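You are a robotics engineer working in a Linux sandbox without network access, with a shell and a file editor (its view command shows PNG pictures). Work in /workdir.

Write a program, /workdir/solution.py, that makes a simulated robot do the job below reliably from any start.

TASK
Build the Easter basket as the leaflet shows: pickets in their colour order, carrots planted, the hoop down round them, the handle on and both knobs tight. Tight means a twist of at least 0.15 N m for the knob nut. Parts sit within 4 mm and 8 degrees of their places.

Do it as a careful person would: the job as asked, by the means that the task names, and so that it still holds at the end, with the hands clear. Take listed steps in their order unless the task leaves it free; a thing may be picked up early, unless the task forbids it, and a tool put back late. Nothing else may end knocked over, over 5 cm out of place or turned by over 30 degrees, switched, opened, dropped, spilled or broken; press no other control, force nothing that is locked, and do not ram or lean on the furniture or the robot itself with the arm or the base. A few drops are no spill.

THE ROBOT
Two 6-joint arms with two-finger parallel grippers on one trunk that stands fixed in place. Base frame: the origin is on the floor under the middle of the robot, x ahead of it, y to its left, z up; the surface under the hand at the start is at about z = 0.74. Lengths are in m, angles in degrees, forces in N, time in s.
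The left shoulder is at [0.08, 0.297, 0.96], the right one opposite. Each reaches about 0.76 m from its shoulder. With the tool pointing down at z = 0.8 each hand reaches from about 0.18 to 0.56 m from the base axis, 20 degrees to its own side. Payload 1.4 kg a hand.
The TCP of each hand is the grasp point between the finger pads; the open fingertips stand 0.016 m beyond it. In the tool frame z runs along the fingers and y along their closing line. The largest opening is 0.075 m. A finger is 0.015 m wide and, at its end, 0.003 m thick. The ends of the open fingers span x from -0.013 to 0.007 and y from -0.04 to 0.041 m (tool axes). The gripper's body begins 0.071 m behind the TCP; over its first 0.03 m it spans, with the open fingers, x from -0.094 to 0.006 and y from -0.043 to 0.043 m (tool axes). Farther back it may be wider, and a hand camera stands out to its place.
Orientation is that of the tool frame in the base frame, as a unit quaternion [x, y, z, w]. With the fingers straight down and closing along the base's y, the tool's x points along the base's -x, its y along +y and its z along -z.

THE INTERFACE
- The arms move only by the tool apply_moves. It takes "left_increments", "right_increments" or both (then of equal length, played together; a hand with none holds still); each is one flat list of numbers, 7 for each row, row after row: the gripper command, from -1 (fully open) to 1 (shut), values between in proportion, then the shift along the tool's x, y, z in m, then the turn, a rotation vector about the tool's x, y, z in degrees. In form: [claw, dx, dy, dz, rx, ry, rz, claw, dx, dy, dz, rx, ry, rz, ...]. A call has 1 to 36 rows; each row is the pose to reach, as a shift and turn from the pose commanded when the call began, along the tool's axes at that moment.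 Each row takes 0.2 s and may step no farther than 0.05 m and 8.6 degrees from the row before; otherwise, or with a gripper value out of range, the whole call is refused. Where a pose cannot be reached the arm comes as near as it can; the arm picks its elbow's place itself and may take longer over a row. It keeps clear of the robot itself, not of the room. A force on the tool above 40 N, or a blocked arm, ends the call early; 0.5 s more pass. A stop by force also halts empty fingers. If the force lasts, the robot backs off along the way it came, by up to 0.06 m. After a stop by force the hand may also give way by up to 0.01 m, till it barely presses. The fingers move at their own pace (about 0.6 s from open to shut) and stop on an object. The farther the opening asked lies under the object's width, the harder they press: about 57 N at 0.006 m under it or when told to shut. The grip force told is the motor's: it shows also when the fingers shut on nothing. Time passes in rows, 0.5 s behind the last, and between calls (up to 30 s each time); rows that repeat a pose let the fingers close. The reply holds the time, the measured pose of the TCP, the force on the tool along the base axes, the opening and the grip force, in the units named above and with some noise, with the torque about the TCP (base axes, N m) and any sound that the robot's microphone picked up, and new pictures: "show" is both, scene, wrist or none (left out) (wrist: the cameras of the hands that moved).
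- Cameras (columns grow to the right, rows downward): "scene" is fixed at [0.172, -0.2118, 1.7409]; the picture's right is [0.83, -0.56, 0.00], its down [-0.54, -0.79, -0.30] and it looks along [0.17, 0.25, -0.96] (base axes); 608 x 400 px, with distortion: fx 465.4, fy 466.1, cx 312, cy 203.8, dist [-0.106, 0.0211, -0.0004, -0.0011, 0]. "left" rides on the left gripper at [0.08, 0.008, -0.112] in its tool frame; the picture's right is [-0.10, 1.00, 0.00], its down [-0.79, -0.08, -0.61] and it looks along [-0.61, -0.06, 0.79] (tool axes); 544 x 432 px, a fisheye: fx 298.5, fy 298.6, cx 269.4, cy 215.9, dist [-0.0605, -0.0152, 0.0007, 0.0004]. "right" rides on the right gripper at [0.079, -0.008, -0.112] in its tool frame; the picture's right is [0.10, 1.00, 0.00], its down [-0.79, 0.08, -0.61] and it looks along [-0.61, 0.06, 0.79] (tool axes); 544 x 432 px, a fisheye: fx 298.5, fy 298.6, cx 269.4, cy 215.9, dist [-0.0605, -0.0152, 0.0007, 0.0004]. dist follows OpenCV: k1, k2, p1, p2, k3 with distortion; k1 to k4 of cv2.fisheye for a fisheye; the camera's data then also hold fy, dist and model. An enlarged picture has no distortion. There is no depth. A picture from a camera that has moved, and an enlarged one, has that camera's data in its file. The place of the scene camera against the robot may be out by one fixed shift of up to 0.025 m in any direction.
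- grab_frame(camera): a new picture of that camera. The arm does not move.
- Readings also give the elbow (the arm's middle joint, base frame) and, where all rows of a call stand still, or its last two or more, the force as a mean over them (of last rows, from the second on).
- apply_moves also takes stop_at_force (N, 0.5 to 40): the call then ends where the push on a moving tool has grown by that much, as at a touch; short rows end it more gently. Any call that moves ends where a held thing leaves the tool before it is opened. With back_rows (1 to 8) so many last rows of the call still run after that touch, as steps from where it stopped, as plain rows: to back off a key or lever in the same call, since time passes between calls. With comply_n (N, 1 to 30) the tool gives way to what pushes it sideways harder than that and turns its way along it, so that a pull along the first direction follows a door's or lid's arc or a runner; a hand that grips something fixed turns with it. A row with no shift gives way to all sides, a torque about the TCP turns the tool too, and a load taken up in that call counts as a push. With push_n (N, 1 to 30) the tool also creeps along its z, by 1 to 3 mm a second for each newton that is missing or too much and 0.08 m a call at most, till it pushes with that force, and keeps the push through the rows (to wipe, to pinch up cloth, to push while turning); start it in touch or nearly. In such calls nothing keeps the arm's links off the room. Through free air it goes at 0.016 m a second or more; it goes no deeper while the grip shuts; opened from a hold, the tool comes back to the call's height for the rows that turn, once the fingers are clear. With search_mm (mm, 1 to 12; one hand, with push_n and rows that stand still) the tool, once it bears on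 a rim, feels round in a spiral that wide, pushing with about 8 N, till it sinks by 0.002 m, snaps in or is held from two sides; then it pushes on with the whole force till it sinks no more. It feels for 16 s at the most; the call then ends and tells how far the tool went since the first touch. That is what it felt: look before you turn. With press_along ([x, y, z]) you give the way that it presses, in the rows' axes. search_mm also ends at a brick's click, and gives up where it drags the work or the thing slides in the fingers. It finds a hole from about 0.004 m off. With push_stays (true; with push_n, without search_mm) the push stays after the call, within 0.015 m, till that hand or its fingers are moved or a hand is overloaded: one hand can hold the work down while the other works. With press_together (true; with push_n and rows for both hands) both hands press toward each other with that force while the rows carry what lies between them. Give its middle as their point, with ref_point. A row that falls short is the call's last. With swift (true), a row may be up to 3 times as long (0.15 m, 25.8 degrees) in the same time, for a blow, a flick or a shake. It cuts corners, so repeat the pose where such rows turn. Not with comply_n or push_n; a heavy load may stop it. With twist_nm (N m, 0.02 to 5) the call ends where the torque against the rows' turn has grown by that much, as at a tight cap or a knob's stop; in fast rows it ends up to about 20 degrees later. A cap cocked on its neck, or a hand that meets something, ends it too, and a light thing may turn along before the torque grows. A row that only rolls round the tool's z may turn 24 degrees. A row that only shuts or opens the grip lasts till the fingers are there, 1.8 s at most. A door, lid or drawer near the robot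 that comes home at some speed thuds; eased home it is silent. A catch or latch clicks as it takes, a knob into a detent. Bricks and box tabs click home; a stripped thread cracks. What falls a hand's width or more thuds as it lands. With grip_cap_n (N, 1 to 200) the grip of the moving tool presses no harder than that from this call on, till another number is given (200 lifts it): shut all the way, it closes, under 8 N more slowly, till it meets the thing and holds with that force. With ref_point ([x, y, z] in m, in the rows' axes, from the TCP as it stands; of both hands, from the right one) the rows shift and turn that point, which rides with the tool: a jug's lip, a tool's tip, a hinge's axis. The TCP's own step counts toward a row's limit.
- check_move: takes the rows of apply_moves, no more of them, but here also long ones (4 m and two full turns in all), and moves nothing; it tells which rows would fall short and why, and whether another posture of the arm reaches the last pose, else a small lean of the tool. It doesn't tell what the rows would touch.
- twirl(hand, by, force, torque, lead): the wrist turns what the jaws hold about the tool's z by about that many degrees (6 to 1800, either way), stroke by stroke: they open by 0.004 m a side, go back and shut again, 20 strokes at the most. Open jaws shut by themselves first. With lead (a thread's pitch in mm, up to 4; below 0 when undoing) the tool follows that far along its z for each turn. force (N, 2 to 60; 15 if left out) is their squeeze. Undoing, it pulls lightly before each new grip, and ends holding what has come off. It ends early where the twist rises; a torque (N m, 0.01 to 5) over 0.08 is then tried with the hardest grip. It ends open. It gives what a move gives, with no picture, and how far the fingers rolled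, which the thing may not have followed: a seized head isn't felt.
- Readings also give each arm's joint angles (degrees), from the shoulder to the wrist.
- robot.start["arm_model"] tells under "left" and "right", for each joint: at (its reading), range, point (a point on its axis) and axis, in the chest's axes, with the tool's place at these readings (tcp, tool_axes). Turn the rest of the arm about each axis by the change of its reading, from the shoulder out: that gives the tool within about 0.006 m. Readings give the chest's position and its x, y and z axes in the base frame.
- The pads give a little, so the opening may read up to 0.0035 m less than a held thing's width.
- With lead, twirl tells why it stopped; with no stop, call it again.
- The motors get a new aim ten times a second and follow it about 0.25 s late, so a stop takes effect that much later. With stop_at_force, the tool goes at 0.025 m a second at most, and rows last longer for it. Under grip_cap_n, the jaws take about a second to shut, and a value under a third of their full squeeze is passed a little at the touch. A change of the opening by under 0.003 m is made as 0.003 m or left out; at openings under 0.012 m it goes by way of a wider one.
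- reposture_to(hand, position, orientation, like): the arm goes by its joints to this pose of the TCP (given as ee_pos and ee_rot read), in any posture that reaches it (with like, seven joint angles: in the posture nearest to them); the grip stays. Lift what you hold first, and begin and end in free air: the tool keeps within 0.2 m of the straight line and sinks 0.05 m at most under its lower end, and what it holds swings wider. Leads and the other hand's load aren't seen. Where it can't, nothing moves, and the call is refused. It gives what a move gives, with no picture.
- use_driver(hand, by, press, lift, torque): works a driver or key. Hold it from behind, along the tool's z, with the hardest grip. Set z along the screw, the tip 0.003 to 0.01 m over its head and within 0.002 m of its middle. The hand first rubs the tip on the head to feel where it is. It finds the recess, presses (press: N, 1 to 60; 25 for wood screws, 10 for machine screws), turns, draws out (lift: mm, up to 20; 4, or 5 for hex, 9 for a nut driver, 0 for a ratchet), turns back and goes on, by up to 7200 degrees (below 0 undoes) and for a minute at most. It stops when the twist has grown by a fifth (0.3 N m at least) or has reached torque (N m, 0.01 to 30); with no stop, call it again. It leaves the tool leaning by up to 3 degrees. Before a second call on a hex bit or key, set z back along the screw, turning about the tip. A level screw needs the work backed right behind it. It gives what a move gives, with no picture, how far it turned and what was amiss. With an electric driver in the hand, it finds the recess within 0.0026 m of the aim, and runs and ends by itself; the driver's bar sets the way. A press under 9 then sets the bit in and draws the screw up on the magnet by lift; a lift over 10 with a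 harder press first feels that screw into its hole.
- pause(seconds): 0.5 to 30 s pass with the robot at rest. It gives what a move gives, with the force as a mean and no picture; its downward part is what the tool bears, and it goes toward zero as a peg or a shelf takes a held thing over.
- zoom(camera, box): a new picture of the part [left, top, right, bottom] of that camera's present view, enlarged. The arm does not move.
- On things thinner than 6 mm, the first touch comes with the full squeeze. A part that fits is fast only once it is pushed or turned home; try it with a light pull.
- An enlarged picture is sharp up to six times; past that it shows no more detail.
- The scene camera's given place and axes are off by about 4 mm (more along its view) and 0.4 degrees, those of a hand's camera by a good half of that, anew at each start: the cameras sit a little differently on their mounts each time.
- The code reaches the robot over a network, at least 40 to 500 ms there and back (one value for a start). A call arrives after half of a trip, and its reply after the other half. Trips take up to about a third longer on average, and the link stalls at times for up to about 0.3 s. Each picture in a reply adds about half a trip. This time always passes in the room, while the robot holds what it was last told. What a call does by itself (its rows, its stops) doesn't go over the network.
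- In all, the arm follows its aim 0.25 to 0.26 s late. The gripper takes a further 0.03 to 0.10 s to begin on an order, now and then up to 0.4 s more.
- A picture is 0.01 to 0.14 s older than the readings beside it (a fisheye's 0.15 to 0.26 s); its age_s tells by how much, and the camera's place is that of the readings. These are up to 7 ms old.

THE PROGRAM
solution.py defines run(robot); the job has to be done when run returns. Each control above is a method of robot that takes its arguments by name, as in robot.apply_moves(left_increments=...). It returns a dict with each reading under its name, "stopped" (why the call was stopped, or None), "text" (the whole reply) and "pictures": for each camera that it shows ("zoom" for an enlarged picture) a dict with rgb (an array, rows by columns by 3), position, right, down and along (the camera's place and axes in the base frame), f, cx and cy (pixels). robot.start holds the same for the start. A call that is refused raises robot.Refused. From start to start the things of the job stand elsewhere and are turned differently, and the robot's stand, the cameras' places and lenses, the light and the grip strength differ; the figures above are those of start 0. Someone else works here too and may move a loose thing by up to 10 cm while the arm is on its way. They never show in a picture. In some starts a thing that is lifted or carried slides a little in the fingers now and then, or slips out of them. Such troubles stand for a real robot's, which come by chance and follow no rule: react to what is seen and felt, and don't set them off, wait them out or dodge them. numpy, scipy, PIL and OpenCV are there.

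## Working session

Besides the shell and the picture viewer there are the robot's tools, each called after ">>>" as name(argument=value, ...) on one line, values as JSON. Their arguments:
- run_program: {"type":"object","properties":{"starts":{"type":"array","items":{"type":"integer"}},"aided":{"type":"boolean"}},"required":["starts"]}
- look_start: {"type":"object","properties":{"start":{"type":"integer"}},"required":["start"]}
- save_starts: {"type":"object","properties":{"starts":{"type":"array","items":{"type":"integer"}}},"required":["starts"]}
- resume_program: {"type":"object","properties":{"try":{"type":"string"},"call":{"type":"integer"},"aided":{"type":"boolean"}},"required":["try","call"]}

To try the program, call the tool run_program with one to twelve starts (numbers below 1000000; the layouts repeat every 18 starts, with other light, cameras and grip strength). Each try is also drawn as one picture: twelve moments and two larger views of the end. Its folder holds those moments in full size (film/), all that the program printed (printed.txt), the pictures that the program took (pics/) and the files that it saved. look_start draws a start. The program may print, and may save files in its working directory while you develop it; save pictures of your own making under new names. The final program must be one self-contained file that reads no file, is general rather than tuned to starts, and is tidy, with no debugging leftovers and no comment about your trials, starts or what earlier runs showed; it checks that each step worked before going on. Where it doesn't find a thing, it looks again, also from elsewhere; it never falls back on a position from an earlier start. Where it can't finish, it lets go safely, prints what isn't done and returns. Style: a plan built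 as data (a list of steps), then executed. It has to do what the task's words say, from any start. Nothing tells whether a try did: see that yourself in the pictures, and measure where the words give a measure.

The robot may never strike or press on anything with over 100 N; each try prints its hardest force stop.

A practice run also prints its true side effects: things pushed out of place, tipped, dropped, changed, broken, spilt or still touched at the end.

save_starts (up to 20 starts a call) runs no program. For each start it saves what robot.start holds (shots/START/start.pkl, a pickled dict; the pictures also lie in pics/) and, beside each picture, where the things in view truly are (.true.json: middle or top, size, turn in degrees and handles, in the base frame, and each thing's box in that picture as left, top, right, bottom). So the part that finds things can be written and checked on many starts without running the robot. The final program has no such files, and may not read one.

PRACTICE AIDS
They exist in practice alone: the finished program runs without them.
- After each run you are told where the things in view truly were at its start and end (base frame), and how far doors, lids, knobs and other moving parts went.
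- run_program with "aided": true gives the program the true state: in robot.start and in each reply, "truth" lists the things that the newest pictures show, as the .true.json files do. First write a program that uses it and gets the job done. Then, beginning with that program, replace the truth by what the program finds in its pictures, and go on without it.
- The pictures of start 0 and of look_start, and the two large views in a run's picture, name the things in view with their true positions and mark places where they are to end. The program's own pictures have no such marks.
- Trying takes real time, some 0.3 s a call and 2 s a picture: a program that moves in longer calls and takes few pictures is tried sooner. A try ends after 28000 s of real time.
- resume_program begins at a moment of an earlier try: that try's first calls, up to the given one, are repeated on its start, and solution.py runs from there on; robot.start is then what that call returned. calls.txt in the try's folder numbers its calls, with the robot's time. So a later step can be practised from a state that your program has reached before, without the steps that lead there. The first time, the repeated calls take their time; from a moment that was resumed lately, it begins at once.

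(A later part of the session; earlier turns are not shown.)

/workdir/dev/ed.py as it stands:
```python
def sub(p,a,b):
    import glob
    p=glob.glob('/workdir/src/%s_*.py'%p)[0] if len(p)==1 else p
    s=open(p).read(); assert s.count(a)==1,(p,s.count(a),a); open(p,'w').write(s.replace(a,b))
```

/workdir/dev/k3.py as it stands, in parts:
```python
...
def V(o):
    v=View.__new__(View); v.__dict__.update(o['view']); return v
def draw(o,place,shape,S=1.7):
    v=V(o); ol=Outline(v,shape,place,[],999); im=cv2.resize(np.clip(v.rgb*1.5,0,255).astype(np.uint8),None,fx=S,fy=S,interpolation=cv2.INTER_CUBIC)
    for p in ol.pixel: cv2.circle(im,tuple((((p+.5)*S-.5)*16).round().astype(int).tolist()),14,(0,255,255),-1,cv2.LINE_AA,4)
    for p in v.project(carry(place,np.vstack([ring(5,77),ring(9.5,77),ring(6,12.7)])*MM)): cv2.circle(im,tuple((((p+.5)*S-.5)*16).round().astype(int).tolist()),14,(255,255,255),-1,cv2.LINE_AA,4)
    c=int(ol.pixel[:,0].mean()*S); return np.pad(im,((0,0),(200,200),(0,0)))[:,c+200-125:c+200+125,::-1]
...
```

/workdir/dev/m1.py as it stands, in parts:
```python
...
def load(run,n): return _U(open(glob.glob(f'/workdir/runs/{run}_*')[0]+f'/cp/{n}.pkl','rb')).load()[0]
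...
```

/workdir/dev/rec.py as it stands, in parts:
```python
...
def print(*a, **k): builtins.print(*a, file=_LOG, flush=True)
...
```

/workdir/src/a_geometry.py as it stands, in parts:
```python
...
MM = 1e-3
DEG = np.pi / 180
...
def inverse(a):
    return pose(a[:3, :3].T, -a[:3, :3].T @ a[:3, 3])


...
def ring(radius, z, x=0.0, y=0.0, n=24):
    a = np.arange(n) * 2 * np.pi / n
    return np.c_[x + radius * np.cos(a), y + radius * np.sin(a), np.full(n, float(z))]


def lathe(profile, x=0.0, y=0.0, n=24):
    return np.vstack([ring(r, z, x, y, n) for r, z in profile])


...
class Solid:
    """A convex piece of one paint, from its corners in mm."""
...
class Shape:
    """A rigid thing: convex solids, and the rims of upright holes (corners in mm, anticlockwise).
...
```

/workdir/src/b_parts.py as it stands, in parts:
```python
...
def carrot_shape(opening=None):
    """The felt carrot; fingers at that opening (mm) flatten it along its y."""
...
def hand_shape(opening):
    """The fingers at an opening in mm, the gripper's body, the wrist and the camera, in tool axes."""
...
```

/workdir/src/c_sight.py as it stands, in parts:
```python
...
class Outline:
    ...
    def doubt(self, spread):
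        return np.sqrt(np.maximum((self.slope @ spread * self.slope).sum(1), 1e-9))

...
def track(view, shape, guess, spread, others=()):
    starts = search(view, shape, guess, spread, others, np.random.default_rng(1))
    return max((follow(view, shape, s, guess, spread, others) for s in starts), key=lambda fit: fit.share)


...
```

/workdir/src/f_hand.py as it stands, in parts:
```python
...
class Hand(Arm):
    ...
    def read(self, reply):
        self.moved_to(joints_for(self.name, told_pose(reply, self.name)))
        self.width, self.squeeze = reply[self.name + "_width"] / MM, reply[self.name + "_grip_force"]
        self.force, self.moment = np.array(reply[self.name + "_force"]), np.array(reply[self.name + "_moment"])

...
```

```bash
cd /workdir && cat src/c_sight.py && ls dev runs | head -150 | tr '\n' ' ' && cat mk.sh tr.sh lg.sh
```

```text
# ---------------------------------------------------------------- pictures

# A paint is a stretch in (log red/green, log blue/green) against the table's, its spread, and a range of log brightness.
PAINTS = {
    "wood": ((0.21, -0.28), (0.30, -0.42), 0.04, (-0.6, 1.1)),
    "brass": ((0.16, -0.35), (0.28, -0.80), 0.07, (-0.9, 1.2)),
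    "rack": ((0.22, -0.06), (0.40, -0.30), 0.04, (-1.4, 0.2)),
    "carrot": ((0.44, -0.16), (0.72, -0.70), 0.06, (-1.2, 0.9)),
    "green": ((-0.35, -0.40), (-0.62, -0.55), 0.13, (-1.4, 0.8)),
    "blue": ((-0.32, 0.26), (-0.48, 0.42), 0.09, (-0.9, 1.0)),
    "yellow": ((0.14, -0.75), (0.26, -1.35), 0.08, (-0.9, 1.0)),
    "pink": ((0.40, 0.22), (0.53, 0.12), 0.065, (-0.9, 1.0)),
    "lilac": ((0.20, 0.42), (0.29, 0.31), 0.06, (-0.9, 1.0)),
    "white": ((0.01, 0.01), (0.09, -0.08), 0.035, (-0.2, 2.0)),
    "finger": ((0.0, 0.06), (0.12, -0.08), 0.07, (-2.5, -0.3)),
}
DIRECTIONS = 12


def tones(rgb):
    light = np.log(rgb + 6.0)
    return np.stack([light[..., 0] - light[..., 1], light[..., 2] - light[..., 1], light.mean(-1)], -1)


def misfit(tone, paint, shade=0.0):
    """How many spreads a tone lies from a paint; shade admits faces that are that much darker."""
    (u, v), (u1, v1), spread, (dark, bright) = PAINTS[paint]
    x, y, light = tone[..., 0] - u, tone[..., 1] - v, tone[..., 2]
    part = np.clip((x * (u1 - u) + y * (v1 - v)) / ((u1 - u) ** 2 + (v1 - v) ** 2), 0, 1)
    light = np.maximum(dark - shade - light, 0) + np.maximum(light - bright, 0)
    return np.sqrt(((x - part * (u1 - u)) ** 2 + (y - part * (v1 - v)) ** 2) / spread ** 2 + (light / 0.1) ** 2)


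def sampled(image, pixels):
    flat = pixels.astype(np.float32).reshape(-1, pixels.shape[-2], 2)
    out = cv2.remap(image, flat, None, cv2.INTER_LINEAR, borderMode=cv2.BORDER_REPLICATE)
    return out.reshape(pixels.shape[:-1] + image.shape[2:])


class Lens:
    def __init__(self, picture):
        self.focal = np.array([picture["f"], picture.get("fy", picture["f"])], float)
        self.centre = np.array([picture["cx"], picture["cy"]], float)
        self.model, self.dist = picture.get("model"), picture.get("dist")
        self.size = np.array(picture["rgb"].shape[1::-1])
        u, _, v = np.linalg.svd(np.array([picture["right"], picture["down"], picture["along"]]).T)
        self.told = pose(u @ v, picture["position"])

    def project(self, points):
        x, y, z, k = points[..., 0], points[..., 1], points[..., 2], self.dist
        if self.model == "fisheye":
            r = np.hypot(x, y) + 1e-12
            angle = np.minimum(np.arctan2(r, z), 1.3)
            a2 = angle * angle
            scale = angle * (1 + a2 * (k[0] + a2 * (k[1] + a2 * (k[2] + a2 * k[3])))) / r
            u, v = x * scale, y * scale
        else:
            u, v = x / np.maximum(z, 1e-3), y / np.maximum(z, 1e-3)
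            if self.model:
                r2 = np.minimum(u * u + v * v, 2.0)
                scale = 1 + r2 * (k[0] + r2 * (k[1] + r2 * k[4]))
                u, v = (u * scale + 2 * k[2] * u * v + k[3] * (r2 + 2 * u * u),
                        v * scale + k[2] * (r2 + 2 * v * v) + 2 * k[3] * u * v)
        return np.stack([u, v], -1) * self.focal + self.centre

    def shows(self, points, border=3):
        pixels = self.project(points)
        inside = ((pixels > border) & (pixels < self.size - 1 - border)).all(-1)
        return inside & (points[..., 2] > 0.53 * np.linalg.norm(points, axis=-1))


class View(Lens):
    def __init__(self, camera, picture, balance):
        super().__init__(picture)
        self.camera, self.balance = camera, balance
        self.rgb = cv2.GaussianBlur(picture["rgb"].astype(np.float32), (0, 0), 0.7)
        self.tone = (tones(self.rgb) - balance).astype(np.float32)
        self._painted, self._borders = {}, {}

    def painted(self, paint):
        if paint not in self._painted:
            mask = 1 / (1 + (misfit(self.tone, paint) / 2.2) ** 6)
            if paint == "white":
                light = cv2.GaussianBlur(self.tone[..., 2], (0, 0), 1.0)
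                size = int(self.focal[0] * (0.06 if self.camera == "scene" else 0.3))
                around = cv2.morphologyEx(light, cv2.MORPH_OPEN, np.ones((size, size), np.uint8))
                mask = mask * np.clip((light - np.maximum(around, -0.15) - 0.14) / 0.16, 0, 1)
            self._painted[paint] = mask.astype(np.float32)
        return self._painted[paint]

    def borders(self, paint, reach):
        """For each direction, how near a pixel is to a border of that paint facing that way (half size)."""
        if (paint, reach) not in self._borders:
            smooth = cv2.GaussianBlur(self.painted(paint), (0, 0), 1.0)
            dx, dy = (cv2.Sobel(smooth, cv2.CV_32F, *d, scale=-1 / 8) for d in ((1, 0), (0, 1)))
            strength = np.hypot(dx, dy) + 1e-6
            disc = cv2.getStructuringElement(cv2.MORPH_ELLIPSE, (reach // 2 * 2 + 1,) * 2)
            maps = []
            for a in np.arange(DIRECTIONS) * 2 * np.pi / DIRECTIONS:
                facing = np.clip(((dx * float(np.cos(a)) + dy * float(np.sin(a))) / strength - 0.75) * 6, 0, 1)
                edge = cv2.dilate(np.minimum(strength * 7, 1) * facing, np.ones((2, 2), np.uint8))[::2, ::2]
                edge = cv2.GaussianBlur(cv2.dilate(edge, disc), (0, 0), 0.3 + reach / 4)
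                maps.append(np.pad(edge, 1))
            self._borders[paint, reach] = np.array(maps)
        return self._borders[paint, reach]


def table_tone(picture):
    """The commonest greyish tone on the work area."""
    lens = Lens(picture)
    grid = np.stack(np.meshgrid(np.arange(0.25, 0.6, 0.012), np.arange(-0.3, 0.25, 0.012), [TABLE]), -1)
    points = carry(inverse(lens.told), grid.reshape(-1, 3))
    image = cv2.GaussianBlur(picture["rgb"].astype(np.float32), (0, 0), 1.0)
    found = tones(sampled(image, lens.project(points[lens.shows(points)])))
    found = found[(found[:, 2] > np.log(62)) & (abs(found[:, :2] - (0, -0.04)) < 0.17).all(1)]
    if len(found) < 30:
        return np.array([0.0, -0.04, 4.65])
    near = np.linalg.norm((found[:, None] - found) / (0.03, 0.03, 0.15), axis=-1) < 1
    return found[near[near.sum(1).argmax()]].mean(0)


# ---------------------------------------------------------------- fitting shapes to pictures

class Outline:
    """The samples of a shape's outline that a view should show, with the shape at `place` in its axes.

    `others` may hide it: each is a shape, its pose, and whether that is given in the first shape's axes.
    """

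    def __init__(self, view, shape, place, others, limit, margin=1.5 * MM):
        index, outward = shape.outline(inverse(place)[:3, 3])
        points = carry(place, shape.point[index])
        keep, behind = view.shows(points), np.full((2, len(index)), np.inf)
        self.whole = len(index)
        for k, (other, at, rides) in enumerate([(shape, place, False), *others]):
            rows = np.flatnonzero(keep)
            keep[rows], depths = self._sights(shape, index[rows], points[rows], other, place @ at if rides else at, margin if k else None)
            behind[:, rows] = np.minimum(behind[:, rows], depths)
        keep &= shape.rim[index] | (behind[0] <= behind[1])
        self.count = int(keep.sum())
        chosen = np.flatnonzero(keep)
        if self.count > limit:
            chosen = chosen[np.sort(np.random.default_rng(0).permutation(self.count)[:limit])]
        index, outward = index[chosen], outward[chosen]
        self.point, self.paint, self.rim = shape.point[index], shape.paint[index], shape.rim[index]
        self.owner, self.face = shape.owner[index], shape.face[index]
        self.pixel = view.project(carry(place, self.point))
        along = unit(view.project(carry(place, self.point + 0.1 * MM * shape.tangent[index])) - self.pixel)
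        normal = along[:, ::-1] * (1, -1)
        out = view.project(carry(place, self.point + 0.1 * MM * outward)) - self.pixel
        self.normal = normal * np.sign((normal * out).sum(1))[:, None]
        self.scale = np.linalg.norm(out, axis=1) / (0.1 * MM)
        moved = [view.project(carry(nudged(place, step), self.point)) - self.pixel for step in np.eye(6) * 1e-5]
        self.slope = (np.stack(moved, -1) * self.normal[..., None]).sum(1) / 1e-5
        self.swell = ((view.project(carry(place, self.point * shape.swelling)) - self.pixel) * self.normal).sum(1)

    @staticmethod
    def _sights(shape, index, points, other, at, margin):
        """Which samples the other shape leaves in sight, and how far behind each it shows another paint, and the same."""
        back = inverse(at)
        eye, rays = back[:3, 3], points @ back[:3, :3].T
        length = np.linalg.norm(rays, axis=1)
        free, depths = np.ones(len(index), bool), np.full((2, len(index)), np.inf)
        for k, solid in enumerate(other.solids):
            to = solid.middle - eye
            near = np.flatnonzero(to @ to - (rays @ to / length) ** 2 < (solid.radius + 6 * MM) ** 2)
            if margin is None:
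                near = near[shape.owner[index[near]] != k]
            if len(near):
                enter, leave = solid.crossing(eye, rays[near], 0.3 * MM if margin is None else margin)
                free[near[(enter < leave) & (enter < 1 - (1 * MM + 2 * (margin or 0)) / length[near]) & (enter > 0)]] = False
                same = (shape.paint[index[near]] == solid.paint).astype(int)
                met = (enter < leave) & (np.where(same, leave, enter) > 1)
                depths[same, near] = np.minimum(depths[same, near], np.where(met, enter, np.inf))
        return free, depths

    def doubt(self, spread):
        return np.sqrt(np.maximum((self.slope @ spread * self.slope).sum(1), 1e-9))

    def candidates(self, view, reach):
        """Along each sample's normal: where colour steps lie (pixels), and how well each suits its paint."""
        steps = np.arange(-reach - 3, reach + 4)
        lines = self.pixel[:, None] + self.normal[:, None] * steps[:, None]
        side = (self.normal[:, ::-1] * (1, -1))[:, None]
        colour = np.mean([sampled(view.rgb, lines + k * side) for k in (-1.5, 0, 1.5)], axis=0)
        change = colour[:, 2:] - colour[:, :-2]
        change = np.sqrt(((change - 0.5 * change.mean(-1, keepdims=True)) ** 2).sum(-1))
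        before, here, after = change[:, 1:-3], change[:, 2:-2], change[:, 3:-1]
        offset = steps[3:-3] + 0.5 * (before - after) / np.minimum(before - 2 * here + after, -1e-6)
        tone = tones(colour) - view.balance
        inner, outer = tone[:, :-6], tone[:, 6:]
        contrast = np.linalg.norm((inner - outer) * (1.5, 1.5, 1), axis=-1)
        score = ((here >= before) & (here > after)) * np.clip((contrast - 0.05) / 0.15, 0, 1)
        score = score * np.clip(here / (change.max(1, keepdims=True) * 0.25 + 2.5), 0, 1)
        self.blind = np.zeros(len(score), bool)
        for paint in set(self.paint):
            rows = self.paint == paint
            sides = np.array([inner[rows, reach], outer[rows, reach]])
            self.blind[rows] = ((misfit(sides, paint) < 2.5) & ((sides[..., 2] > 0.1) | (paint != "white"))).all(0)
            better = misfit(outer[rows], paint) - misfit(inner[rows], paint)
            brighter = (inner[rows, :, 2] - outer[rows, :, 2]) * (5 * self.rim[rows, None] - 2 * (paint == "finger"))
            suits = np.clip(0.5 + np.clip(better / 2, -1, 1.5) + np.clip(brighter, -0.5, 0.7), 0.03, 1)
            score[rows] *= suits / (1 + (misfit(inner[rows], paint, 0.6) / 3.5) ** 4)
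        return np.where(score > 0, offset, 0), score


class Fit:
    """A shape's pose in a camera's axes, and what the picture alone tells of a further nudge."""

    def __init__(self, place, information=None, pull=None, share=0.0, fair=0.0, count=0, seen=0.0):
        self.place, self.information, self.pull = place, information, pull
        self.share, self.fair, self.count, self.seen = share, fair, count, seen

    def surprise(self, expected, spread, looser):
        """How much less the picture disagrees with the expected pose once that is doubted more (chi squared)."""
        pull = self.pull - self.information @ gap(self.place, expected)
        tight, loose = (pull @ c @ np.linalg.solve(self.information @ c + np.eye(6), pull) for c in (spread, spread + looser))
        return loose - tight


def search(view, shape, guess, spread, others, rng):
    """Coarse poses of a shape whose place is too unsure for its edges to be followed."""
    outline = Outline(view, shape, guess, others, 120)
    if outline.count < 8:
        return [guess]
    doubt = np.percentile(outline.doubt(spread), 75)
    if doubt < 3:
        return [guess]
    values, axes = np.linalg.eigh(spread)
    root = axes * np.sqrt(np.maximum(values, 0))
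    bins = np.round(np.arctan2(outline.normal[:, 1], outline.normal[:, 0]) / (2 * np.pi) * DIRECTIONS)
    bins = bins.astype(int) % DIRECTIONS
    draws, width = rng.normal(size=(1500, 6)) * 1.2, 0.35
    for reach in [r for r in (16, 8, 4) if r < doubt * 0.7] + [2, 2]:
        steps = draws @ root.T
        points = Rotation.from_rotvec(steps[:, 3:]).as_matrix() @ outline.point.T + steps[:, :3, None]
        cell = np.rint(view.project(carry(guess, points.transpose(0, 2, 1))) / 2).astype(int) + 1
        score = -0.004 * (draws ** 2).sum(1)
        for paint in set(outline.paint):
            maps, rows = view.borders(paint, reach), outline.paint == paint
            u, v = (np.clip(cell[:, rows, k], 0, maps.shape[2 - k] - 1) for k in (0, 1))
            score += maps[bins[rows], v, u].sum(1) / len(bins)
        best = draws[np.argsort(-score)[:25]]
        width = min(width, 0.7 * reach / doubt)
        noise = rng.normal(size=(700, 6)) * width * rng.choice((0.5, 1, 2.5), (700, 1))
        draws = np.vstack([best, best[rng.integers(0, 25, 700)] + noise])
    starts = [best[0]]
    for draw in best[1:]:
        if len(starts) < 2 and np.abs(outline.slope @ root @ (draw - starts[0])).mean() > 4:
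            starts.append(draw)
    return [nudged(guess, root @ draw) for draw in starts]


def follow(view, shape, start, guess, spread, others):
    """Pull the shape's outline onto the picture's edges; the seventh unknown is its girth."""
    place, prior, girth = start, block_diag(np.linalg.inv(spread + np.eye(6) * 1e-12), 1), 0.0
    for reach, widths in ((12, (5, 4, 3, 2.5)), (7, (2.5, 2, 1.5)), (4, (1.5, 1.2, 1, 1))):
        outline = Outline(view, shape, place, others, 450)
        if outline.count < 8:
            return Fit(place, count=outline.count)
        offset, score = outline.candidates(view, reach)
        variance = (0.5 ** 2 + (0.12 * MM * outline.scale) ** 2) * max(1, len(score) / 60)
        home, step, slope = np.r_[gap(place, guess), 0], np.r_[np.zeros(6), girth], np.c_[outline.slope, outline.swell]
        for width in widths:
            width = np.hypot(width, 0.12 * MM * outline.scale)[:, None]
            like = score * np.exp(-0.5 * ((offset - (slope @ step)[:, None]) / width) ** 2)
            weight = like / (like.sum(1, keepdims=True) + 0.15) / variance[:, None]
            information = slope.T * weight.sum(1) @ slope
            pull = slope.T @ (weight * offset).sum(1)
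            step = np.linalg.solve(information + prior, pull + prior @ home)
        place, girth = nudged(place, step[:6]), step[6]
    shared = information[:6, 6] / (information[6, 6] + 1)
    pull, information = pull[:6] - shared * pull[6], information[:6, :6] - np.outer(shared, information[6, :6])
    found, worth = np.minimum(like.max(1) * 1.5, 1), np.where((outline.paint == "white") & ~outline.rim, 0.3, 1)
    fit = Fit(place, information, pull - information @ step[:6], found @ worth / worth.sum(),
              found @ worth / (np.maximum(found, ~outline.blind) @ worth + 1e-6), outline.count, outline.count / outline.whole)
    fit.outline, fit.like = outline, like
    return fit


def track(view, shape, guess, spread, others=()):
    starts = search(view, shape, guess, spread, others, np.random.default_rng(1))
    return max((follow(view, shape, s, guess, spread, others) for s in starts), key=lambda fit: fit.share)


# ---------------------------------------------------------------- searching the table

GRID = 4 * MM
AREA = np.stack(np.meshgrid(np.arange(0.12, 0.78, GRID), np.arange(-0.52, 0.46, GRID), indexing="ij"), -1)


def cell_of(points):
    """The indices into AREA of these points."""
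    index = np.rint((points[..., :2] - AREA[0, 0]) / GRID).astype(int)
    return tuple(np.clip(index[..., k], 0, AREA.shape[k] - 1) for k in (0, 1))


def stencil(kind, rest):
    """Points on a resting thing's paint and points just round it, with the weight of each."""
    rng, skin = np.random.default_rng(0), kind.shape.skin
    on = carry(rest, skin[np.min([s.distance(skin) for s in kind.shape.solids if s.paint == kind.paint], 0) < 0.1 * MM])
    round_it = rng.uniform(on.min(0) - 12 * MM, on.max(0) + 12 * MM, (1500, 3))
    round_it[:, 2] = np.median(on[:, 2])
    apart = cKDTree(on[:, :2]).query(round_it[:, :2])[0]
    on, round_it = rng.permutation(on)[:70], round_it[(apart > 7 * MM) & (apart < 12 * MM)][:50]
    return np.vstack([on, round_it]), np.r_[np.full(len(on), 1 / len(on)), np.full(len(round_it), -1 / len(round_it))]


def likely_poses(view, camera, kind, rests, allowed, count=4):
    """Where in the allowed part of AREA the paint in a view best suits a thing that lies in one of these ways."""
    mask, back, margin = cv2.GaussianBlur(view.painted(kind.paint), (0, 0), 1.2), inverse(camera), 32

    @functools.lru_cache(maxsize=None)
    def layer(level):
        points = carry(back, np.dstack([AREA, np.full(allowed.shape, TABLE + level * GRID)]))
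        return np.pad(sampled(mask, view.project(points)) * view.shows(points), margin)

    best, poses, which = np.zeros(allowed.shape, np.float32), [], np.zeros(allowed.shape, int)
    for rest in rests:
        points, weights = stencil(kind, rest)
        period = 360 / len(kind.variants) if abs(rest[2, 2]) > 0.999 else 360
        for yaw in np.arange(0, period, 6 * MM / np.linalg.norm(points[:, :2], axis=1).max() / DEG):
            score = np.zeros_like(best)
            for (i, j, level), weight in zip(np.rint(carry(about("z", yaw), points) / GRID).astype(int), weights):
                score += float(weight) * layer(level)[margin + i:, margin + j:][:best.shape[0], :best.shape[1]]
            which[score > best], best = len(poses), np.maximum(best, score)
            poses.append(about("z", yaw) @ rest)
    best, found = best * allowed, []
    while len(found) < count and best.max() > 0.3:
        peak = np.unravel_index(best.argmax(), best.shape)
        found.append(shift(*AREA[peak], TABLE) @ poses[which[peak]])
        best[np.linalg.norm(AREA - AREA[peak], axis=-1) < 20 * MM] = 0
    return found
dev: _cfg.py a1.py a2.py a3.py a4.py b1.py b2.py b3.py c1.py c2.py c3.py c4.py cal.pkl cam0.py d1.py ds.pkl dv.py e1.py e2.py e3.py e4.py ed.py f1.py f2.py f3.py g1.py h1.py h2.py h3.py h4.py h5.py h6.py h7.py hk1.py k1.py k2.py k3.py k4.py kin0.py log.py m1.py m2.py m3.py m4.py m5.py probe.npy q1.py rec.py replay.py setup.py t1.py t2.py t3.py t4.py t5.py t6.py t7.py t8.py ts.py u1.py u2.py u3.py u4.py x1.py x2.py x3.py x4.py x5.py xlib.py y1.py y2.py y3.py y4.py y5.py  runs: 002_start0 003_start0 004_start0 005_start0 006_start0 006_start7 007_start0 007_start7 008_start5 009_start5 010_start5 011_start23 011_start5 012_start19 012_start20 012_start21 012_start22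 012_start24 012_start26 012_start27 012_start28 012_start30 012_start31 012_start34 012_start36 013_start0 014_start0 014_start1 015_start5 016_start5 017_start5 018_start5 019_start5 020_start5 021_start5 022_start5 023_start5 024_start5 025_start5 026_start5 027_start5 028_start5 029_start5 030_start5 031_start5 032_start5 033_start5 034_start5 035_start5 036_start0 036_start11 036_start2 036_start3 036_start4 036_start8 037_start0 038_start0 039_start0 040_start0 #!/bin/sh
# mk.sh LIMIT [NNN_startS call]
cd /workdir; if [ -n "$2" ]; then F="'$2/cp/$3.pkl'"; else F=None; fi
printf "PATIENCE = ${P:-1}\nLIMIT = $1\nFROM = $F\n" > dev/_cfg.py
./build.sh dev/rec.py dev/log.py dev/_cfg.py ${MAIN:-dev/y3.py}
#!/bin/sh
# tr.sh NNN... : the outline of runs
for d in /workdir/runs/$1_start${2:-*}; do echo "$(basename $d): $(python3 - $d <<'PY'
import sys,re
out=[];n=0
for l in open(sys.argv[1]+'/log.txt'):
    m=re.search(r'\[(\d+)\]',l[:12]); n=int(m[1]) if m else n
    if l.startswith('== TAKE'): w=l.split(); out.append(w[2][0]+':'+w[3][:4]+('*' if 'rough' in l else ''))
    elif 'BLOCKED' in l:
        k=l.split()[1]
        if k!='1': out.pop()
        out.append('b'+k)
    elif l.startswith('== LOWER') and ' base [' not in l: out.append('>stop')
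    elif l.startswith('== TIGHTEN'): out.append('T'+l.split()[2][0])
    elif l.startswith('== LOCATE'): out.append('LOC')
    elif l.startswith('Trying'): out.append('!!%d(%s)'%(n,l[14:80].strip()))
    elif l.startswith('FITTED'): out.append('+')
print(' '.join(out).replace(' +','+'), '| calls', n)
PY
)"; done
#!/bin/sh
# lg.sh RUN START FROM TO [see]: the log between these calls
awk -v a=$3 -v b=$4 '{ if (match(substr($0,1,10), /\[[0-9]+\]/)) n=substr($0,RSTART+1,RLENGTH-2)+0; if (n>=a && n<=b) print }' /workdir/runs/$1_start$2/log.txt | if [ -z "$5" ]; then grep -v " see "; else grep -v "rack share"; fi | sed 's/  */ /g; s/ M \[[^]]*\]//; s/\[ /[/g; s/ \]/]/g' | cut -c1-140
```

```bash
cd /workdir && cat dev/log.py dev/y3.py dev/rec.py dev/replay.py dev/hk1.py dev/k3.py; ./tr.sh 036
```

```text
def status(hand, tag, target=None):
    r = hand.cell.robot.last
    e = '' if target is None else 'err %s' % np.r_[(hand.pose()[:3, 3] - target[:3, 3]) / MM, gap(target, hand.pose())[3:] / DEG].round(1)
    print('[%d] t%.0f' % (hand.cell.robot.n, r['clock']), hand.name[0], tag, e, 'F', hand.force, 'M', hand.moment, 'w %.1f' % hand.width, hand.squeeze)
def _wrap(cls, name, before=None, after=None):
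    old = getattr(cls, name)
    def new(self, *a, **k):
        if before: before(self, *a, **k)
        out = old(self, *a, **k)
        if after: after(self, *a, **k)
        return out
    setattr(cls, name, new)
def _gd(g):
    R = g.at[:3, :3] @ DOWN[:3, :3].T
    return 'tilt %.0f%s' % (lean_of(R), ' rough' * g.rough)
_wrap(Hand, 'glide', after=lambda h, t, *a, **k: status(h, 'glide z%.1f' % (t[2, 3] / MM - 740), t))
_wrap(Hand, 'travel', after=lambda h, t, *a, **k: status(h, 'travel %s' % t[:3, 3].round(3), t))
_wrap(Hand, 'grip', after=lambda h, o, **k: status(h, 'grip %.0f' % o))
_wrap(Handler, 'take', before=lambda s, h, t, g, v: print('== TAKE', h.name, t.name, _gd(g), t.pose()[:3, 3].round(3)))
_wrap(Handler, 'lower', before=lambda s, h, t, seat, v: print('== LOWER', h.name, t.name, seat.host and seat.host.name, seat.pose()[:3, 3].round(3)),
      after=lambda s, h, t, seat, v: print('   miss', np.round(seat.miss(t), 1)))
_wrap(Hand, 'sweep', after=lambda h, t, *a, **k: status(h, 'sweep %d' % len(t), t[-1]))
_wrap(Handler, 'stroke', after=lambda s, h, t, d: print('   stroke', d, 'h %.1f' % t.seat.miss(t).height, 'base', (s.base.pose()[:2, 3] / MM).round(1), '%.1f' % yaw_of(s.base.pose())))
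_wrap(Handler, 'approach', before=lambda s, h, t, g, v: t.seat and t.seat.spin and print('== TIGHTEN', h.name, _gd(g)))
_na = Seat.next_aim
def _next_aim(s, blocked):
    a = _na(s, blocked)
    if blocked: print('   BLOCKED', len(blocked), blocked[-1].round(1), 'aim', a.round(1))
    return a
Seat.next_aim = _next_aim
_wrap(Builder, 'inspect', before=lambda s: print('== INSPECT'), after=lambda s: print('   worst', np.abs([g.miss(t) for g, t in s.fitted.items()]).max(0).round(1)))
_wrap(Finder, 'locate', before=lambda s, t: print('== LOCATE', t.name, t.middle().round(3)), after=lambda s, t: print('   found at', t.middle().round(3), 'lean %.0f' % lean_of(t.pose())))
class _P(pickle.Pickler):
    def persistent_id(s, o):
        if isinstance(o, Rec): return 'Rec!'
        if isinstance(o, type) and globals().get(o.__name__) is o and o.__module__ == Cell.__module__: return o.__name__
class _Any:
    def __new__(c, *a): return object.__new__(c)
class _U(pickle.Unpickler):
    def persistent_load(s, n): return None if n == 'Rec!' else _Any if n == 'Step' else globals()[n]
def checkpoint(job):
    os.makedirs('cp', exist_ok=True)
    with open('cp/%d.pkl' % job.cell.robot.n, 'wb') as f: _P(f).dump((job, job.cell.robot.n))
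    print('CHECKPOINT', job.cell.robot.n, 'fitted', len(job.fitted), 'real %.0f' % (time.time() - job.cell.robot.t0))
def restore(robot, path):
    job, n = _U(open(path, 'rb')).load(); job.cell.robot = Rec(robot); job.cell.robot.n = n
    fresh = kinds()
    for name, kind in job.cell.kinds.items(): kind.__dict__.update(fresh[name].__dict__)
    for t in job.cell.things: t.__dict__.pop('shape', None)
    job.plan = PLAN
    for step, seats in zip(PLAN, job.seats):
        for (_, at), seat in zip(step.parts, seats):
            dz = at[2] * MM - seat.at[2, 3]; seat.at[2, 3] += dz
            seat.__init__(seat.host, seat.at, kind=seat.kind, **step.seat)
            if abs(dz) > 1e-6 and seat in job.fitted: job.settle(job.fitted[seat], seat)
    for seat in job.rack_slots + job.rack_holes: seat.__init__(seat.host, seat.at, seat.levels)
    for h in job.hands:
        h.load = h.burden()
        if h.grasp is not None and h.held(): h.grasp = min(h.held().kind.grasps, key=lambda g: abs(g.at - h.grasp.at).sum())
    return job
class Enough(Exception): pass
LIMIT = 99
def _adv(job, k):
    checkpoint(job)
    if len(job.fitted) >= LIMIT: raise Enough
_wrap(Builder, 'advance', before=_adv, after=lambda j, k: print('FITTED', *[(t.name, np.round(g.miss(t), 1)) for g, t in list(j.fitted.items())[-1:]]))
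def drive(job, go):
    try: go()
    except Enough: pass
    except Exception: builtins.print(traceback.format_exc()[-700:])
    r = job.cell.robot
    builtins.print('fitted', len(job.fitted), 'calls', r.n, 'real %.0f busy %.0f' % (time.time() - r.t0, r.busy))
def run(robot):
    if FROM: job = restore(robot, '/workdir/runs/' + FROM)
    else: job = Builder(Rec(robot), PLAN)
    drive(job, lambda: (job.work(), job.stand_back()))


# ---- dev harness
import pickle, time, traceback, os, json, glob
np.set_printoptions(precision=3, suppress=True, linewidth=170)
U6 = np.r_[[MM] * 3, [DEG] * 3]
import builtins
_LOG = open('log.txt', 'w')
def print(*a, **k): builtins.print(*a, file=_LOG, flush=True)
class Rec:
    def __init__(s, robot):
        s.r, s.start, s.Refused, s.n, s.t0, s.busy = robot, robot.start, robot.Refused, 0, time.time(), 0
        s.f = open('rec.pkl', 'wb'); pickle.dump(('start', {}, robot.start), s.f); s.truth = robot.start.get('truth'); s.last = robot.start
    def __getattr__(s, m):
        if m.startswith('__'): raise AttributeError(m)
        def call(**kw):
            t = time.time(); s.n += 1
            r = getattr(s.r, m)(**kw); s.busy += time.time() - t
            pickle.dump((m, kw, r), s.f); s.f.flush()
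            if r.get('truth'): s.truth = r['truth']
            if 'clock' in r and 'left_ee_pos' in r: s.last = r
            odd = [l for l in r['text'].split('\n') if l and not l.startswith(('clock', 'left', 'right', 'chest', 'every row'))]
            if r.get('stopped') or (odd and m not in ('zoom', 'grab_frame')): print('   [%d] %s' % (s.n, m), r.get('stopped'), ' | '.join(odd)[:400])
            return r
        return call
    def __reduce__(s): return (int, (0,))
def dump_fit(cell, view, node, shape, fit, before):
    name = getattr(node, 'name', '?')
    g = gap(before, fit.place) / U6
    print('   [%d] see %s %s share %.2f/%.2f n %d moved %s' % (cell.robot.n, view.camera[0], name, fit.share, fit.fair, fit.count, g.round(1)))
    if hasattr(fit, 'outline'):
        if not hasattr(view, 'im'): view.im = cv2.resize(np.clip(view.rgb * 1.25, 0, 255).astype(np.uint8), None, fx=1.5, fy=1.5, interpolation=cv2.INTER_CUBIC)
        for p, l in zip(fit.outline.pixel, fit.like.max(1)):
            cv2.circle(view.im, tuple((((p + .5) * 1.5 - .5) * 16).round().astype(int).tolist()), 12, (0, 255, 0) if l > .4 else (255, 0, 0), -1, cv2.LINE_AA, 4)
        os.makedirs('ov', exist_ok=True); cv2.imwrite('ov/%03d.jpg' % cell.robot.n, view.im[..., ::-1])
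_fit = Cell.fit
def _logged_fit(self, view, node, shape, *a, **k):
    before = self.belief.expect(self.cameras[view.camera], node)[0]
    fit = _fit(self, view, node, shape, *a, **k)
    if fit.count >= 15 and (node not in self.hands.values() or fit.share < .7): dump_fit(self, view, node, shape, fit, before)
    return fit
Cell.fit = _logged_fit
def true_things(s):
    T = {}
    for f in glob.glob(f'/workdir/shots/{s % 18}/pics/*.true.json'):
        for t in json.load(open(f))['things']: T[t['name'], tuple(t['centre'])] = t
    return list(T.values())
def start_no(): return int(os.getcwd().split('start')[-1])
def compare(cell, s):
    T = true_things(s); out = []
    for t in cell.things:
        c = [np.array(u['centre']) for u in T if u['name'].endswith(t.name)]
        if c: out.append((t.name, round(min(np.linalg.norm(t.middle() - u) for u in c) / MM, 1) if t.found else None))
    return out
"""replay.py NNN_startS until [hook.py] [solution]: run a solution (default: the run's own) on the recorded replies of that run (in /tmp/rp)"""
import sys,glob,pickle,os,shutil
d=f'/workdir/runs/{sys.argv[1]}'; f=open(d+'/rec.pkl','rb'); until=int(sys.argv[2]); hook=open(sys.argv[3]).read() if len(sys.argv)>3 and sys.argv[3]!='-' else ''
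src=open(sys.argv[4] if len(sys.argv)>4 else d+'/solution.py').read()
w='/tmp/rp/'+os.path.basename(d); shutil.rmtree(w,ignore_errors=True); os.makedirs(w); os.chdir(w)
import types; m=types.ModuleType('sol'); sys.modules['sol']=m; G=m.__dict__; exec(compile(src,'solution.py','exec'),G)
class R:
    class Refused(Exception): pass
    start=pickle.load(f)[2]; n=0
    def __getattr__(s,name):
        def call(**kw):
            s.n+=1
            try: m,k,r=pickle.load(f)
            except EOFError: raise G['Enough']
            if m!=name or s.n>until: print('ended at',s.n,name,m); raise G['Enough']
            return r
        return call
G['checkpoint']=lambda job:None; G['RUN']=sys.argv[1]
exec(hook,G)
G['run'](R())
if 'finish' in G: G['finish']()
OUT=[]; _m=Cell.measure
def measure(s, view, t):
    r=_m(s, view, t)
    if t.name=='carrot' and view.camera!='scene' and (t.seat or isinstance(t.parent,Arm)):
        cam=inverse(s.cameras[view.camera].pose())
        OUT.append(dict(n=s.robot.n, view=dict(view.__dict__, _painted={}, _borders={}, im=None), seat=t.seat and cam@t.seat.pose(), host=t.parent.name, at=cam@t.pose(), hand=cam@s.hands[view.camera].pose(), w=s.hands[view.camera].width))
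    return r
Cell.measure=measure
def finish(): pickle.dump(OUT,open(f'/tmp/car_{RUN}.pkl','wb'))
import pickle,glob
exec(''.join(open(f).read() for f in sorted(glob.glob('/workdir/src/[a-g]_*.py'))))
def V(o):
    v=View.__new__(View); v.__dict__.update(o['view']); return v
def draw(o,place,shape,S=1.7):
    v=V(o); ol=Outline(v,shape,place,[],999); im=cv2.resize(np.clip(v.rgb*1.5,0,255).astype(np.uint8),None,fx=S,fy=S,interpolation=cv2.INTER_CUBIC)
    for p in ol.pixel: cv2.circle(im,tuple((((p+.5)*S-.5)*16).round().astype(int).tolist()),14,(0,255,255),-1,cv2.LINE_AA,4)
    for p in v.project(carry(place,np.vstack([ring(5,77),ring(9.5,77),ring(6,12.7)])*MM)): cv2.circle(im,tuple((((p+.5)*S-.5)*16).round().astype(int).tolist()),14,(255,255,255),-1,cv2.LINE_AA,4)
    c=int(ol.pixel[:,0].mean()*S); return np.pad(im,((0,0),(200,200),(0,0)))[:,c+200-125:c+200+125,::-1]
if __name__=='__main__':
    A=[];B=[]
    for s,n,m in ((0,143,147),(0,187,191),(11,153,157),(11,206,209),(3,117,121),(4,130,133)):
        O={o['n']:o for o in pickle.load(open(f'/tmp/car_036_start{s}.pkl','rb'))}; a,b=O[n],O[m]
        A.append(draw(a,a['seat'],carrot_shape()))
        off=inverse(a['seat'])@a['at']; print(s,n,(gap(a['seat'],a['at'])/np.r_[[MM]*3,[DEG]*3]).round(1))
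    cv2.imwrite('v/a.png',np.hstack(A))
036_start0: l:lila+ l:blue b6+ l:yell b2+ l:pink b2+ l:carr b9+ l:carr+ l:carr >stop l:carr !!233(no free way.) l:carr b1+ LOC l:carr+ l:pink b2+ l:yell b1+ l:blue+ l:lila b1+ l:carr+ r:hoop !!406(the hoop is not where it was.) LOC r:hoop b1 b2 !!441(the hoop stops short of its seat.) b1 !!458(the hoop stops short of its seat.) b2 !!477(the hoop stops short of its seat.) | calls 497
036_start11: l:lila !!37(the lilac picket stops short of its seat.) b6+ l:base >stop l:blue+ l:yell+ l:pink+ l:carr b2 !!172(the carrot does not sit right.) l:carr b2+ l:carr+ l:carr !!239(the carrot does not sit right.) l:carr >stop b2 l:carr >stop l:carr+ l:carr+ l:carr >stop b6 !!364(out of reach.) !!364(no way to bring the carrot.) !!364(no way to bring the carrot.) !!364(no way to bring the carrot.) | calls 371
036_start2: l:pink+ l:yell b1+ l:blue b3+ l:lila b1+ l:carr+ l:carr b3+ l:carr b1+ r:carr !!226(the carrot is not where it was.) b3 !!246(the carrot stops short of its seat.) !!246(no way to bring the carrot.) !!246(no way to bring the carrot.) >stop | calls 258
036_start3: l:pink b2+ l:yell+ l:blue+ l:lila+ l:carr b6+ l:carr b2 !!174(the carrot does not sit right.) l:carr !!196(the carrot does not sit right.) l:carr b3+ l:carr b3 !!257(the left arm stopped: it fell short.) l:carr b1 !!282(the carrot stops short of its seat.) !!289(the carrot stops short of its seat.) !!296(the carrot stops short of its seat.) | calls 309
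036_start4: l:base >stop l:pink+ l:yell+ l:blue+ l:lila+ l:carr b6 !!161(the carrot does not sit right.) l:carr b3+ l:carr b1+ l:carr >stop b10 !!265(the carrot stops short of its seat.) !!265(no way to bring the carrot.) !!265(no way to bring the carrot.) !!265(no way to bring the carrot.) | calls 273
036_start8: l:pink b5 !!55(no way to bring the pink picket.) l:base >stop l:lila !!92(the lilac picket stops short of its seat.) b4+ l:blue+ !!134(no way to bring the yellow picket.) !!134(no way to bring the yellow picket.) !!134(no way to bring the yellow picket.) !!134(no way to bring the yellow picket.) | calls 135
```

```bash
cd /workdir && cat dev/ed.py && python3 - <<'EOF'
import sys; sys.path.insert(0,'dev')
from ed import sub
sub('b', '''    shape = Shape([Solid("carrot", lathe(((4.8, 9), (10, 45), (11.55, 70.5), (9.5, 77))) * flat),
                   Solid("carrot", lathe(((4.8, 0), (4.8, 9))) * flat),
                   Solid("green", lathe(((5, 77), (10.5, 95), (10.5, 103)), n=10) * flat)],
                  spacing=2 * MM, give=(0.7 if opening else 0.25) * MM)
''', '''    shape = Shape([Solid("carrot", lathe(((4.85, 12), (7.35, 26), (9.2, 38), (11.5, 63), (11.5, 74.3), (8.6, 80.5))) * flat),
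                   Solid("carrot", lathe(((4.85, 0), (4.85, 12))) * flat),
                   Solid("green", lathe(((4.4, 80.5), (10.5, 95), (10.5, 103)), n=10) * flat)],
                  spacing=2 * MM, give=(0.7 if opening else 0.25) * MM)
''')
EOF
sed -i 's/ring(5,77),ring(9.5,77),ring(6,12.7)/ring(4.7,80.5),ring(8.6,80.5),ring(6,12.7)/' dev/k3.py; python3 dev/k3.py
```

```text
def sub(p,a,b):
    import glob
    p=glob.glob('/workdir/src/%s_*.py'%p)[0] if len(p)==1 else p
    s=open(p).read(); assert s.count(a)==1,(p,s.count(a),a); open(p,'w').write(s.replace(a,b))
0 143 [ 0.2 -0.   1.2  0.2 -1.6  0. ]
0 187 [ 0.1 -0.   1.1  0.1 -2.   0. ]
11 153 [-1.  -0.6  2.5  1.7 -2.3  0. ]
11 206 [ 0.3 -0.1  0.2 -1.1  0.3  0. ]
3 117 [ 0.8 -0.5  2.5 -0.3 -0.4  0. ]
4 130 [-0.1  0.2  0.5  0.9 -0.1  0. ]
```

View /workdir/v/a.png

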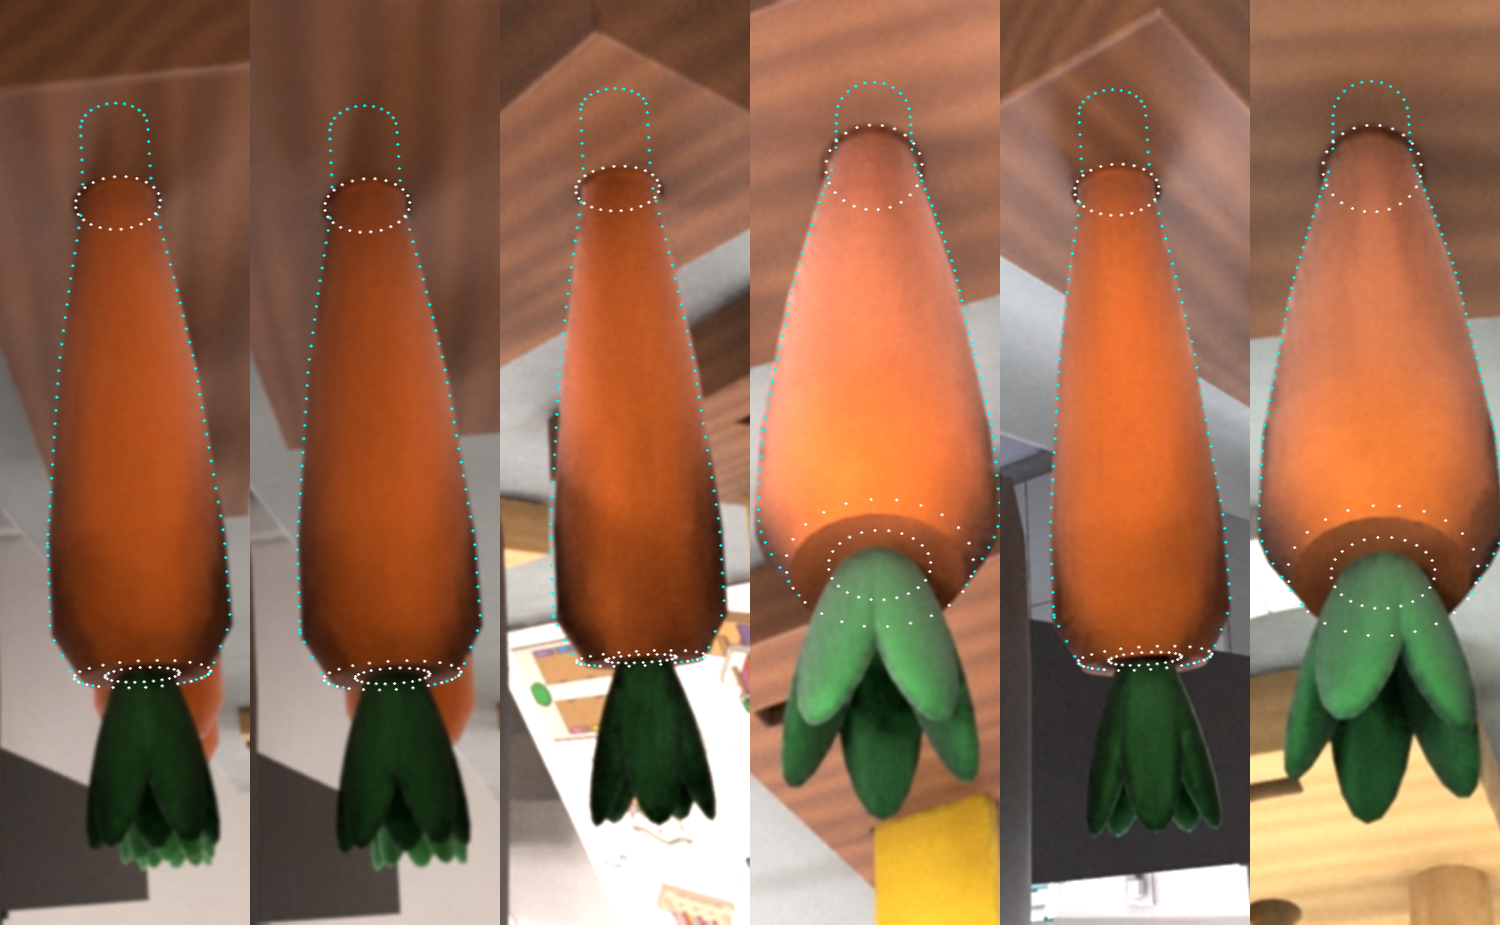

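```bash
cd /workdir && python3 - <<'EOF'
import sys; sys.path.insert(0,'dev')
from ed import sub
sub('b', '''    shape = Shape([Solid("carrot", lathe(((4.85, 12), (7.35, 26), (9.2, 38), (11.5, 63), (11.5, 74.3), (8.6, 80.5))) * flat),
                   Solid("carrot", lathe(((4.85, 0), (4.85, 12))) * flat),
                   Solid("green", lathe(((4.4, 80.5), (10.5, 95), (10.5, 103)), n=10) * flat)],
                  spacing=2 * MM, give=(0.7 if opening else 0.25) * MM)
''', '''    root = Solid("carrot", lathe(((4.85, 12), (7.35, 26), (9.2, 38), (11.5, 63), (11.5, 74.3), (8.6, 80.5))) * flat)
    peg = Solid("carrot", lathe(((4.85, 0), (4.85, 12))))
    leaves = Solid("green", lathe(((4.2, 80.5), (10.5, 95), (10.5, 103)), n=10) * flat)
    shape = Shape([root, peg, leaves], [(root, ring(4.7, 80.5) * flat)], spacing=2 * MM, give=(0.7 if opening else 0.25) * MM)
''')
EOF
cat > dev/k5.py <<'EOF'
exec(open('dev/k3.py').read().split("if __name__")[0])
U=np.r_[[MM]*3,[DEG]*3]
A=[]
for s in (0,11,3):
    O=pickle.load(open(f'/tmp/car_036_start{s}.pkl','rb'))
    for o in O:
        if o['host'] in ('left','right'):
            v=V(o)
            if v.model: continue
            sh=carrot_shape(round(o['w']*2)/2)
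            f=track(v,sh,o['at'],doubt((1.5,1,1.5),(2,2,0.01)),[(hand_shape(round(o['w'])),o['hand'],False)])
            tip=(inverse(o['hand'])@f.place)
            print(s,o['n'],'%.2f'%f.share,(tip[:3,3]/MM).round(1),'was',((inverse(o['hand'])@o['at'])[:3,3]/MM).round(1), tip[:3,2].round(3))
            if len(A)<6 and o['n']%5==0: A.append(draw(o,f.place,sh,1.3))
cv2.imwrite('v/a.png',np.hstack([a[:600] for a in A]))
EOF
python3 dev/k5.py | head -70
```

```text
0 147 0.25 [39.1 -1.2 58.2] was [41.4 -0.3 53.6] [-0.283  0.047 -0.958]
0 151 0.64 [41.   0.7 54.9] was [41.5 -0.5 53.4] [-0.527 -0.018 -0.85 ]
0 154 0.55 [40.8  0.4 55.3] was [41.4 -0.5 53.6] [-0.491 -0.006 -0.871]
0 159 0.60 [42.   0.7 54.4] was [42.5 -0.3 53.2] [-0.527 -0.012 -0.85 ]
0 166 0.55 [42.1  0.7 54.7] was [42.6 -0.2 53.4] [-0.505 -0.014 -0.863]
0 173 0.57 [42.1  0.8 55.4] was [42.7 -0.1 53.2] [-0.485 -0.015 -0.874]
0 191 0.56 [41.7  1.1 55.1] was [41.1 -0.3 58.9] [-0.565 -0.015 -0.825]
0 195 0.07 [40.9  0.1 58.7] was [41.2 -0.3 58.5] [-0.601  0.051 -0.798]
11 157 0.16 [41.2  1.1 59.3] was [42.3  0.4 54.5] [-0.351  0.002 -0.936]
11 161 0.29 [42.3  1.  56. ] was [43.3  0.4 53.6] [-0.484 -0.01  -0.875]
11 164 0.36 [44.8  0.8 54. ] was [45.3  0.6 52.6] [-0.581 -0.002 -0.814]
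11 183 0.26 [48.1  0.7 53.3] was [50.6  0.9 45.7] [-0.575  0.007 -0.818]
11 187 0.48 [49.9  1.8 47.1] was [50.7  0.9 45.1] [-0.696 -0.027 -0.717]
11 190 0.48 [50.2  1.9 45.3] was [50.8  1.  45. ] [-0.712 -0.027 -0.702]
11 209 0.63 [10.6 -1.1 70.6] was [10.8 -0.9 71.1] [-0.162  0.017 -0.987]
11 213 0.13 [11.5  0.1 69.6] was [11.1 -0.7 69.3] [-0.224  0.005 -0.974]
11 229 0.54 [10.8  2.5 68.1] was [10.3  1.2 70. ] [-0.149 -0.045 -0.988]
11 233 0.12 [10.6 -1.2 70.4] was [10.3  1.2 70.1] [-0.12  -0.032 -0.992]
3 121 0.09 [41.4  1.6 56. ] was [43.2  1.8 50.9] [-0.306 -0.    -0.952]
3 125 0.50 [42.8  2.5 52.1] was [43.3  1.6 50.7] [-0.519 -0.039 -0.854]
3 128 0.44 [47.3  0.9 42. ] was [47.9 -0.1 39.8] [-0.583 -0.014 -0.812]
3 134 0.65 [-41.8  -7.4 208.6] was [-41.8  -7.  208.8] [-0.446 -0.088 -0.891]
3 135 0.52 [50.4 -2.  44.1] was [51.7 -2.7 41.8] [-0.576  0.037 -0.817]
3 142 0.32 [-46.7  -9.  207.7] was [-46.7  -8.5 208.2] [-0.458 -0.007 -0.889]
3 143 0.61 [50.5 -2.  49.3] was [51.1 -3.1 47.4] [-0.662  0.018 -0.749]
3 159 0.64 [40.1  1.7 56.8] was [42.1  1.9 50.8] [-0.594 -0.022 -0.805]
3 163 0.09 [40.6  2.  50.3] was [42.2  1.9 50.6] [-0.561 -0.027 -0.827]
3 166 0.25 [43.   0.9 50.7] was [43.7  1.5 49.7] [-0.514  0.016 -0.858]
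```

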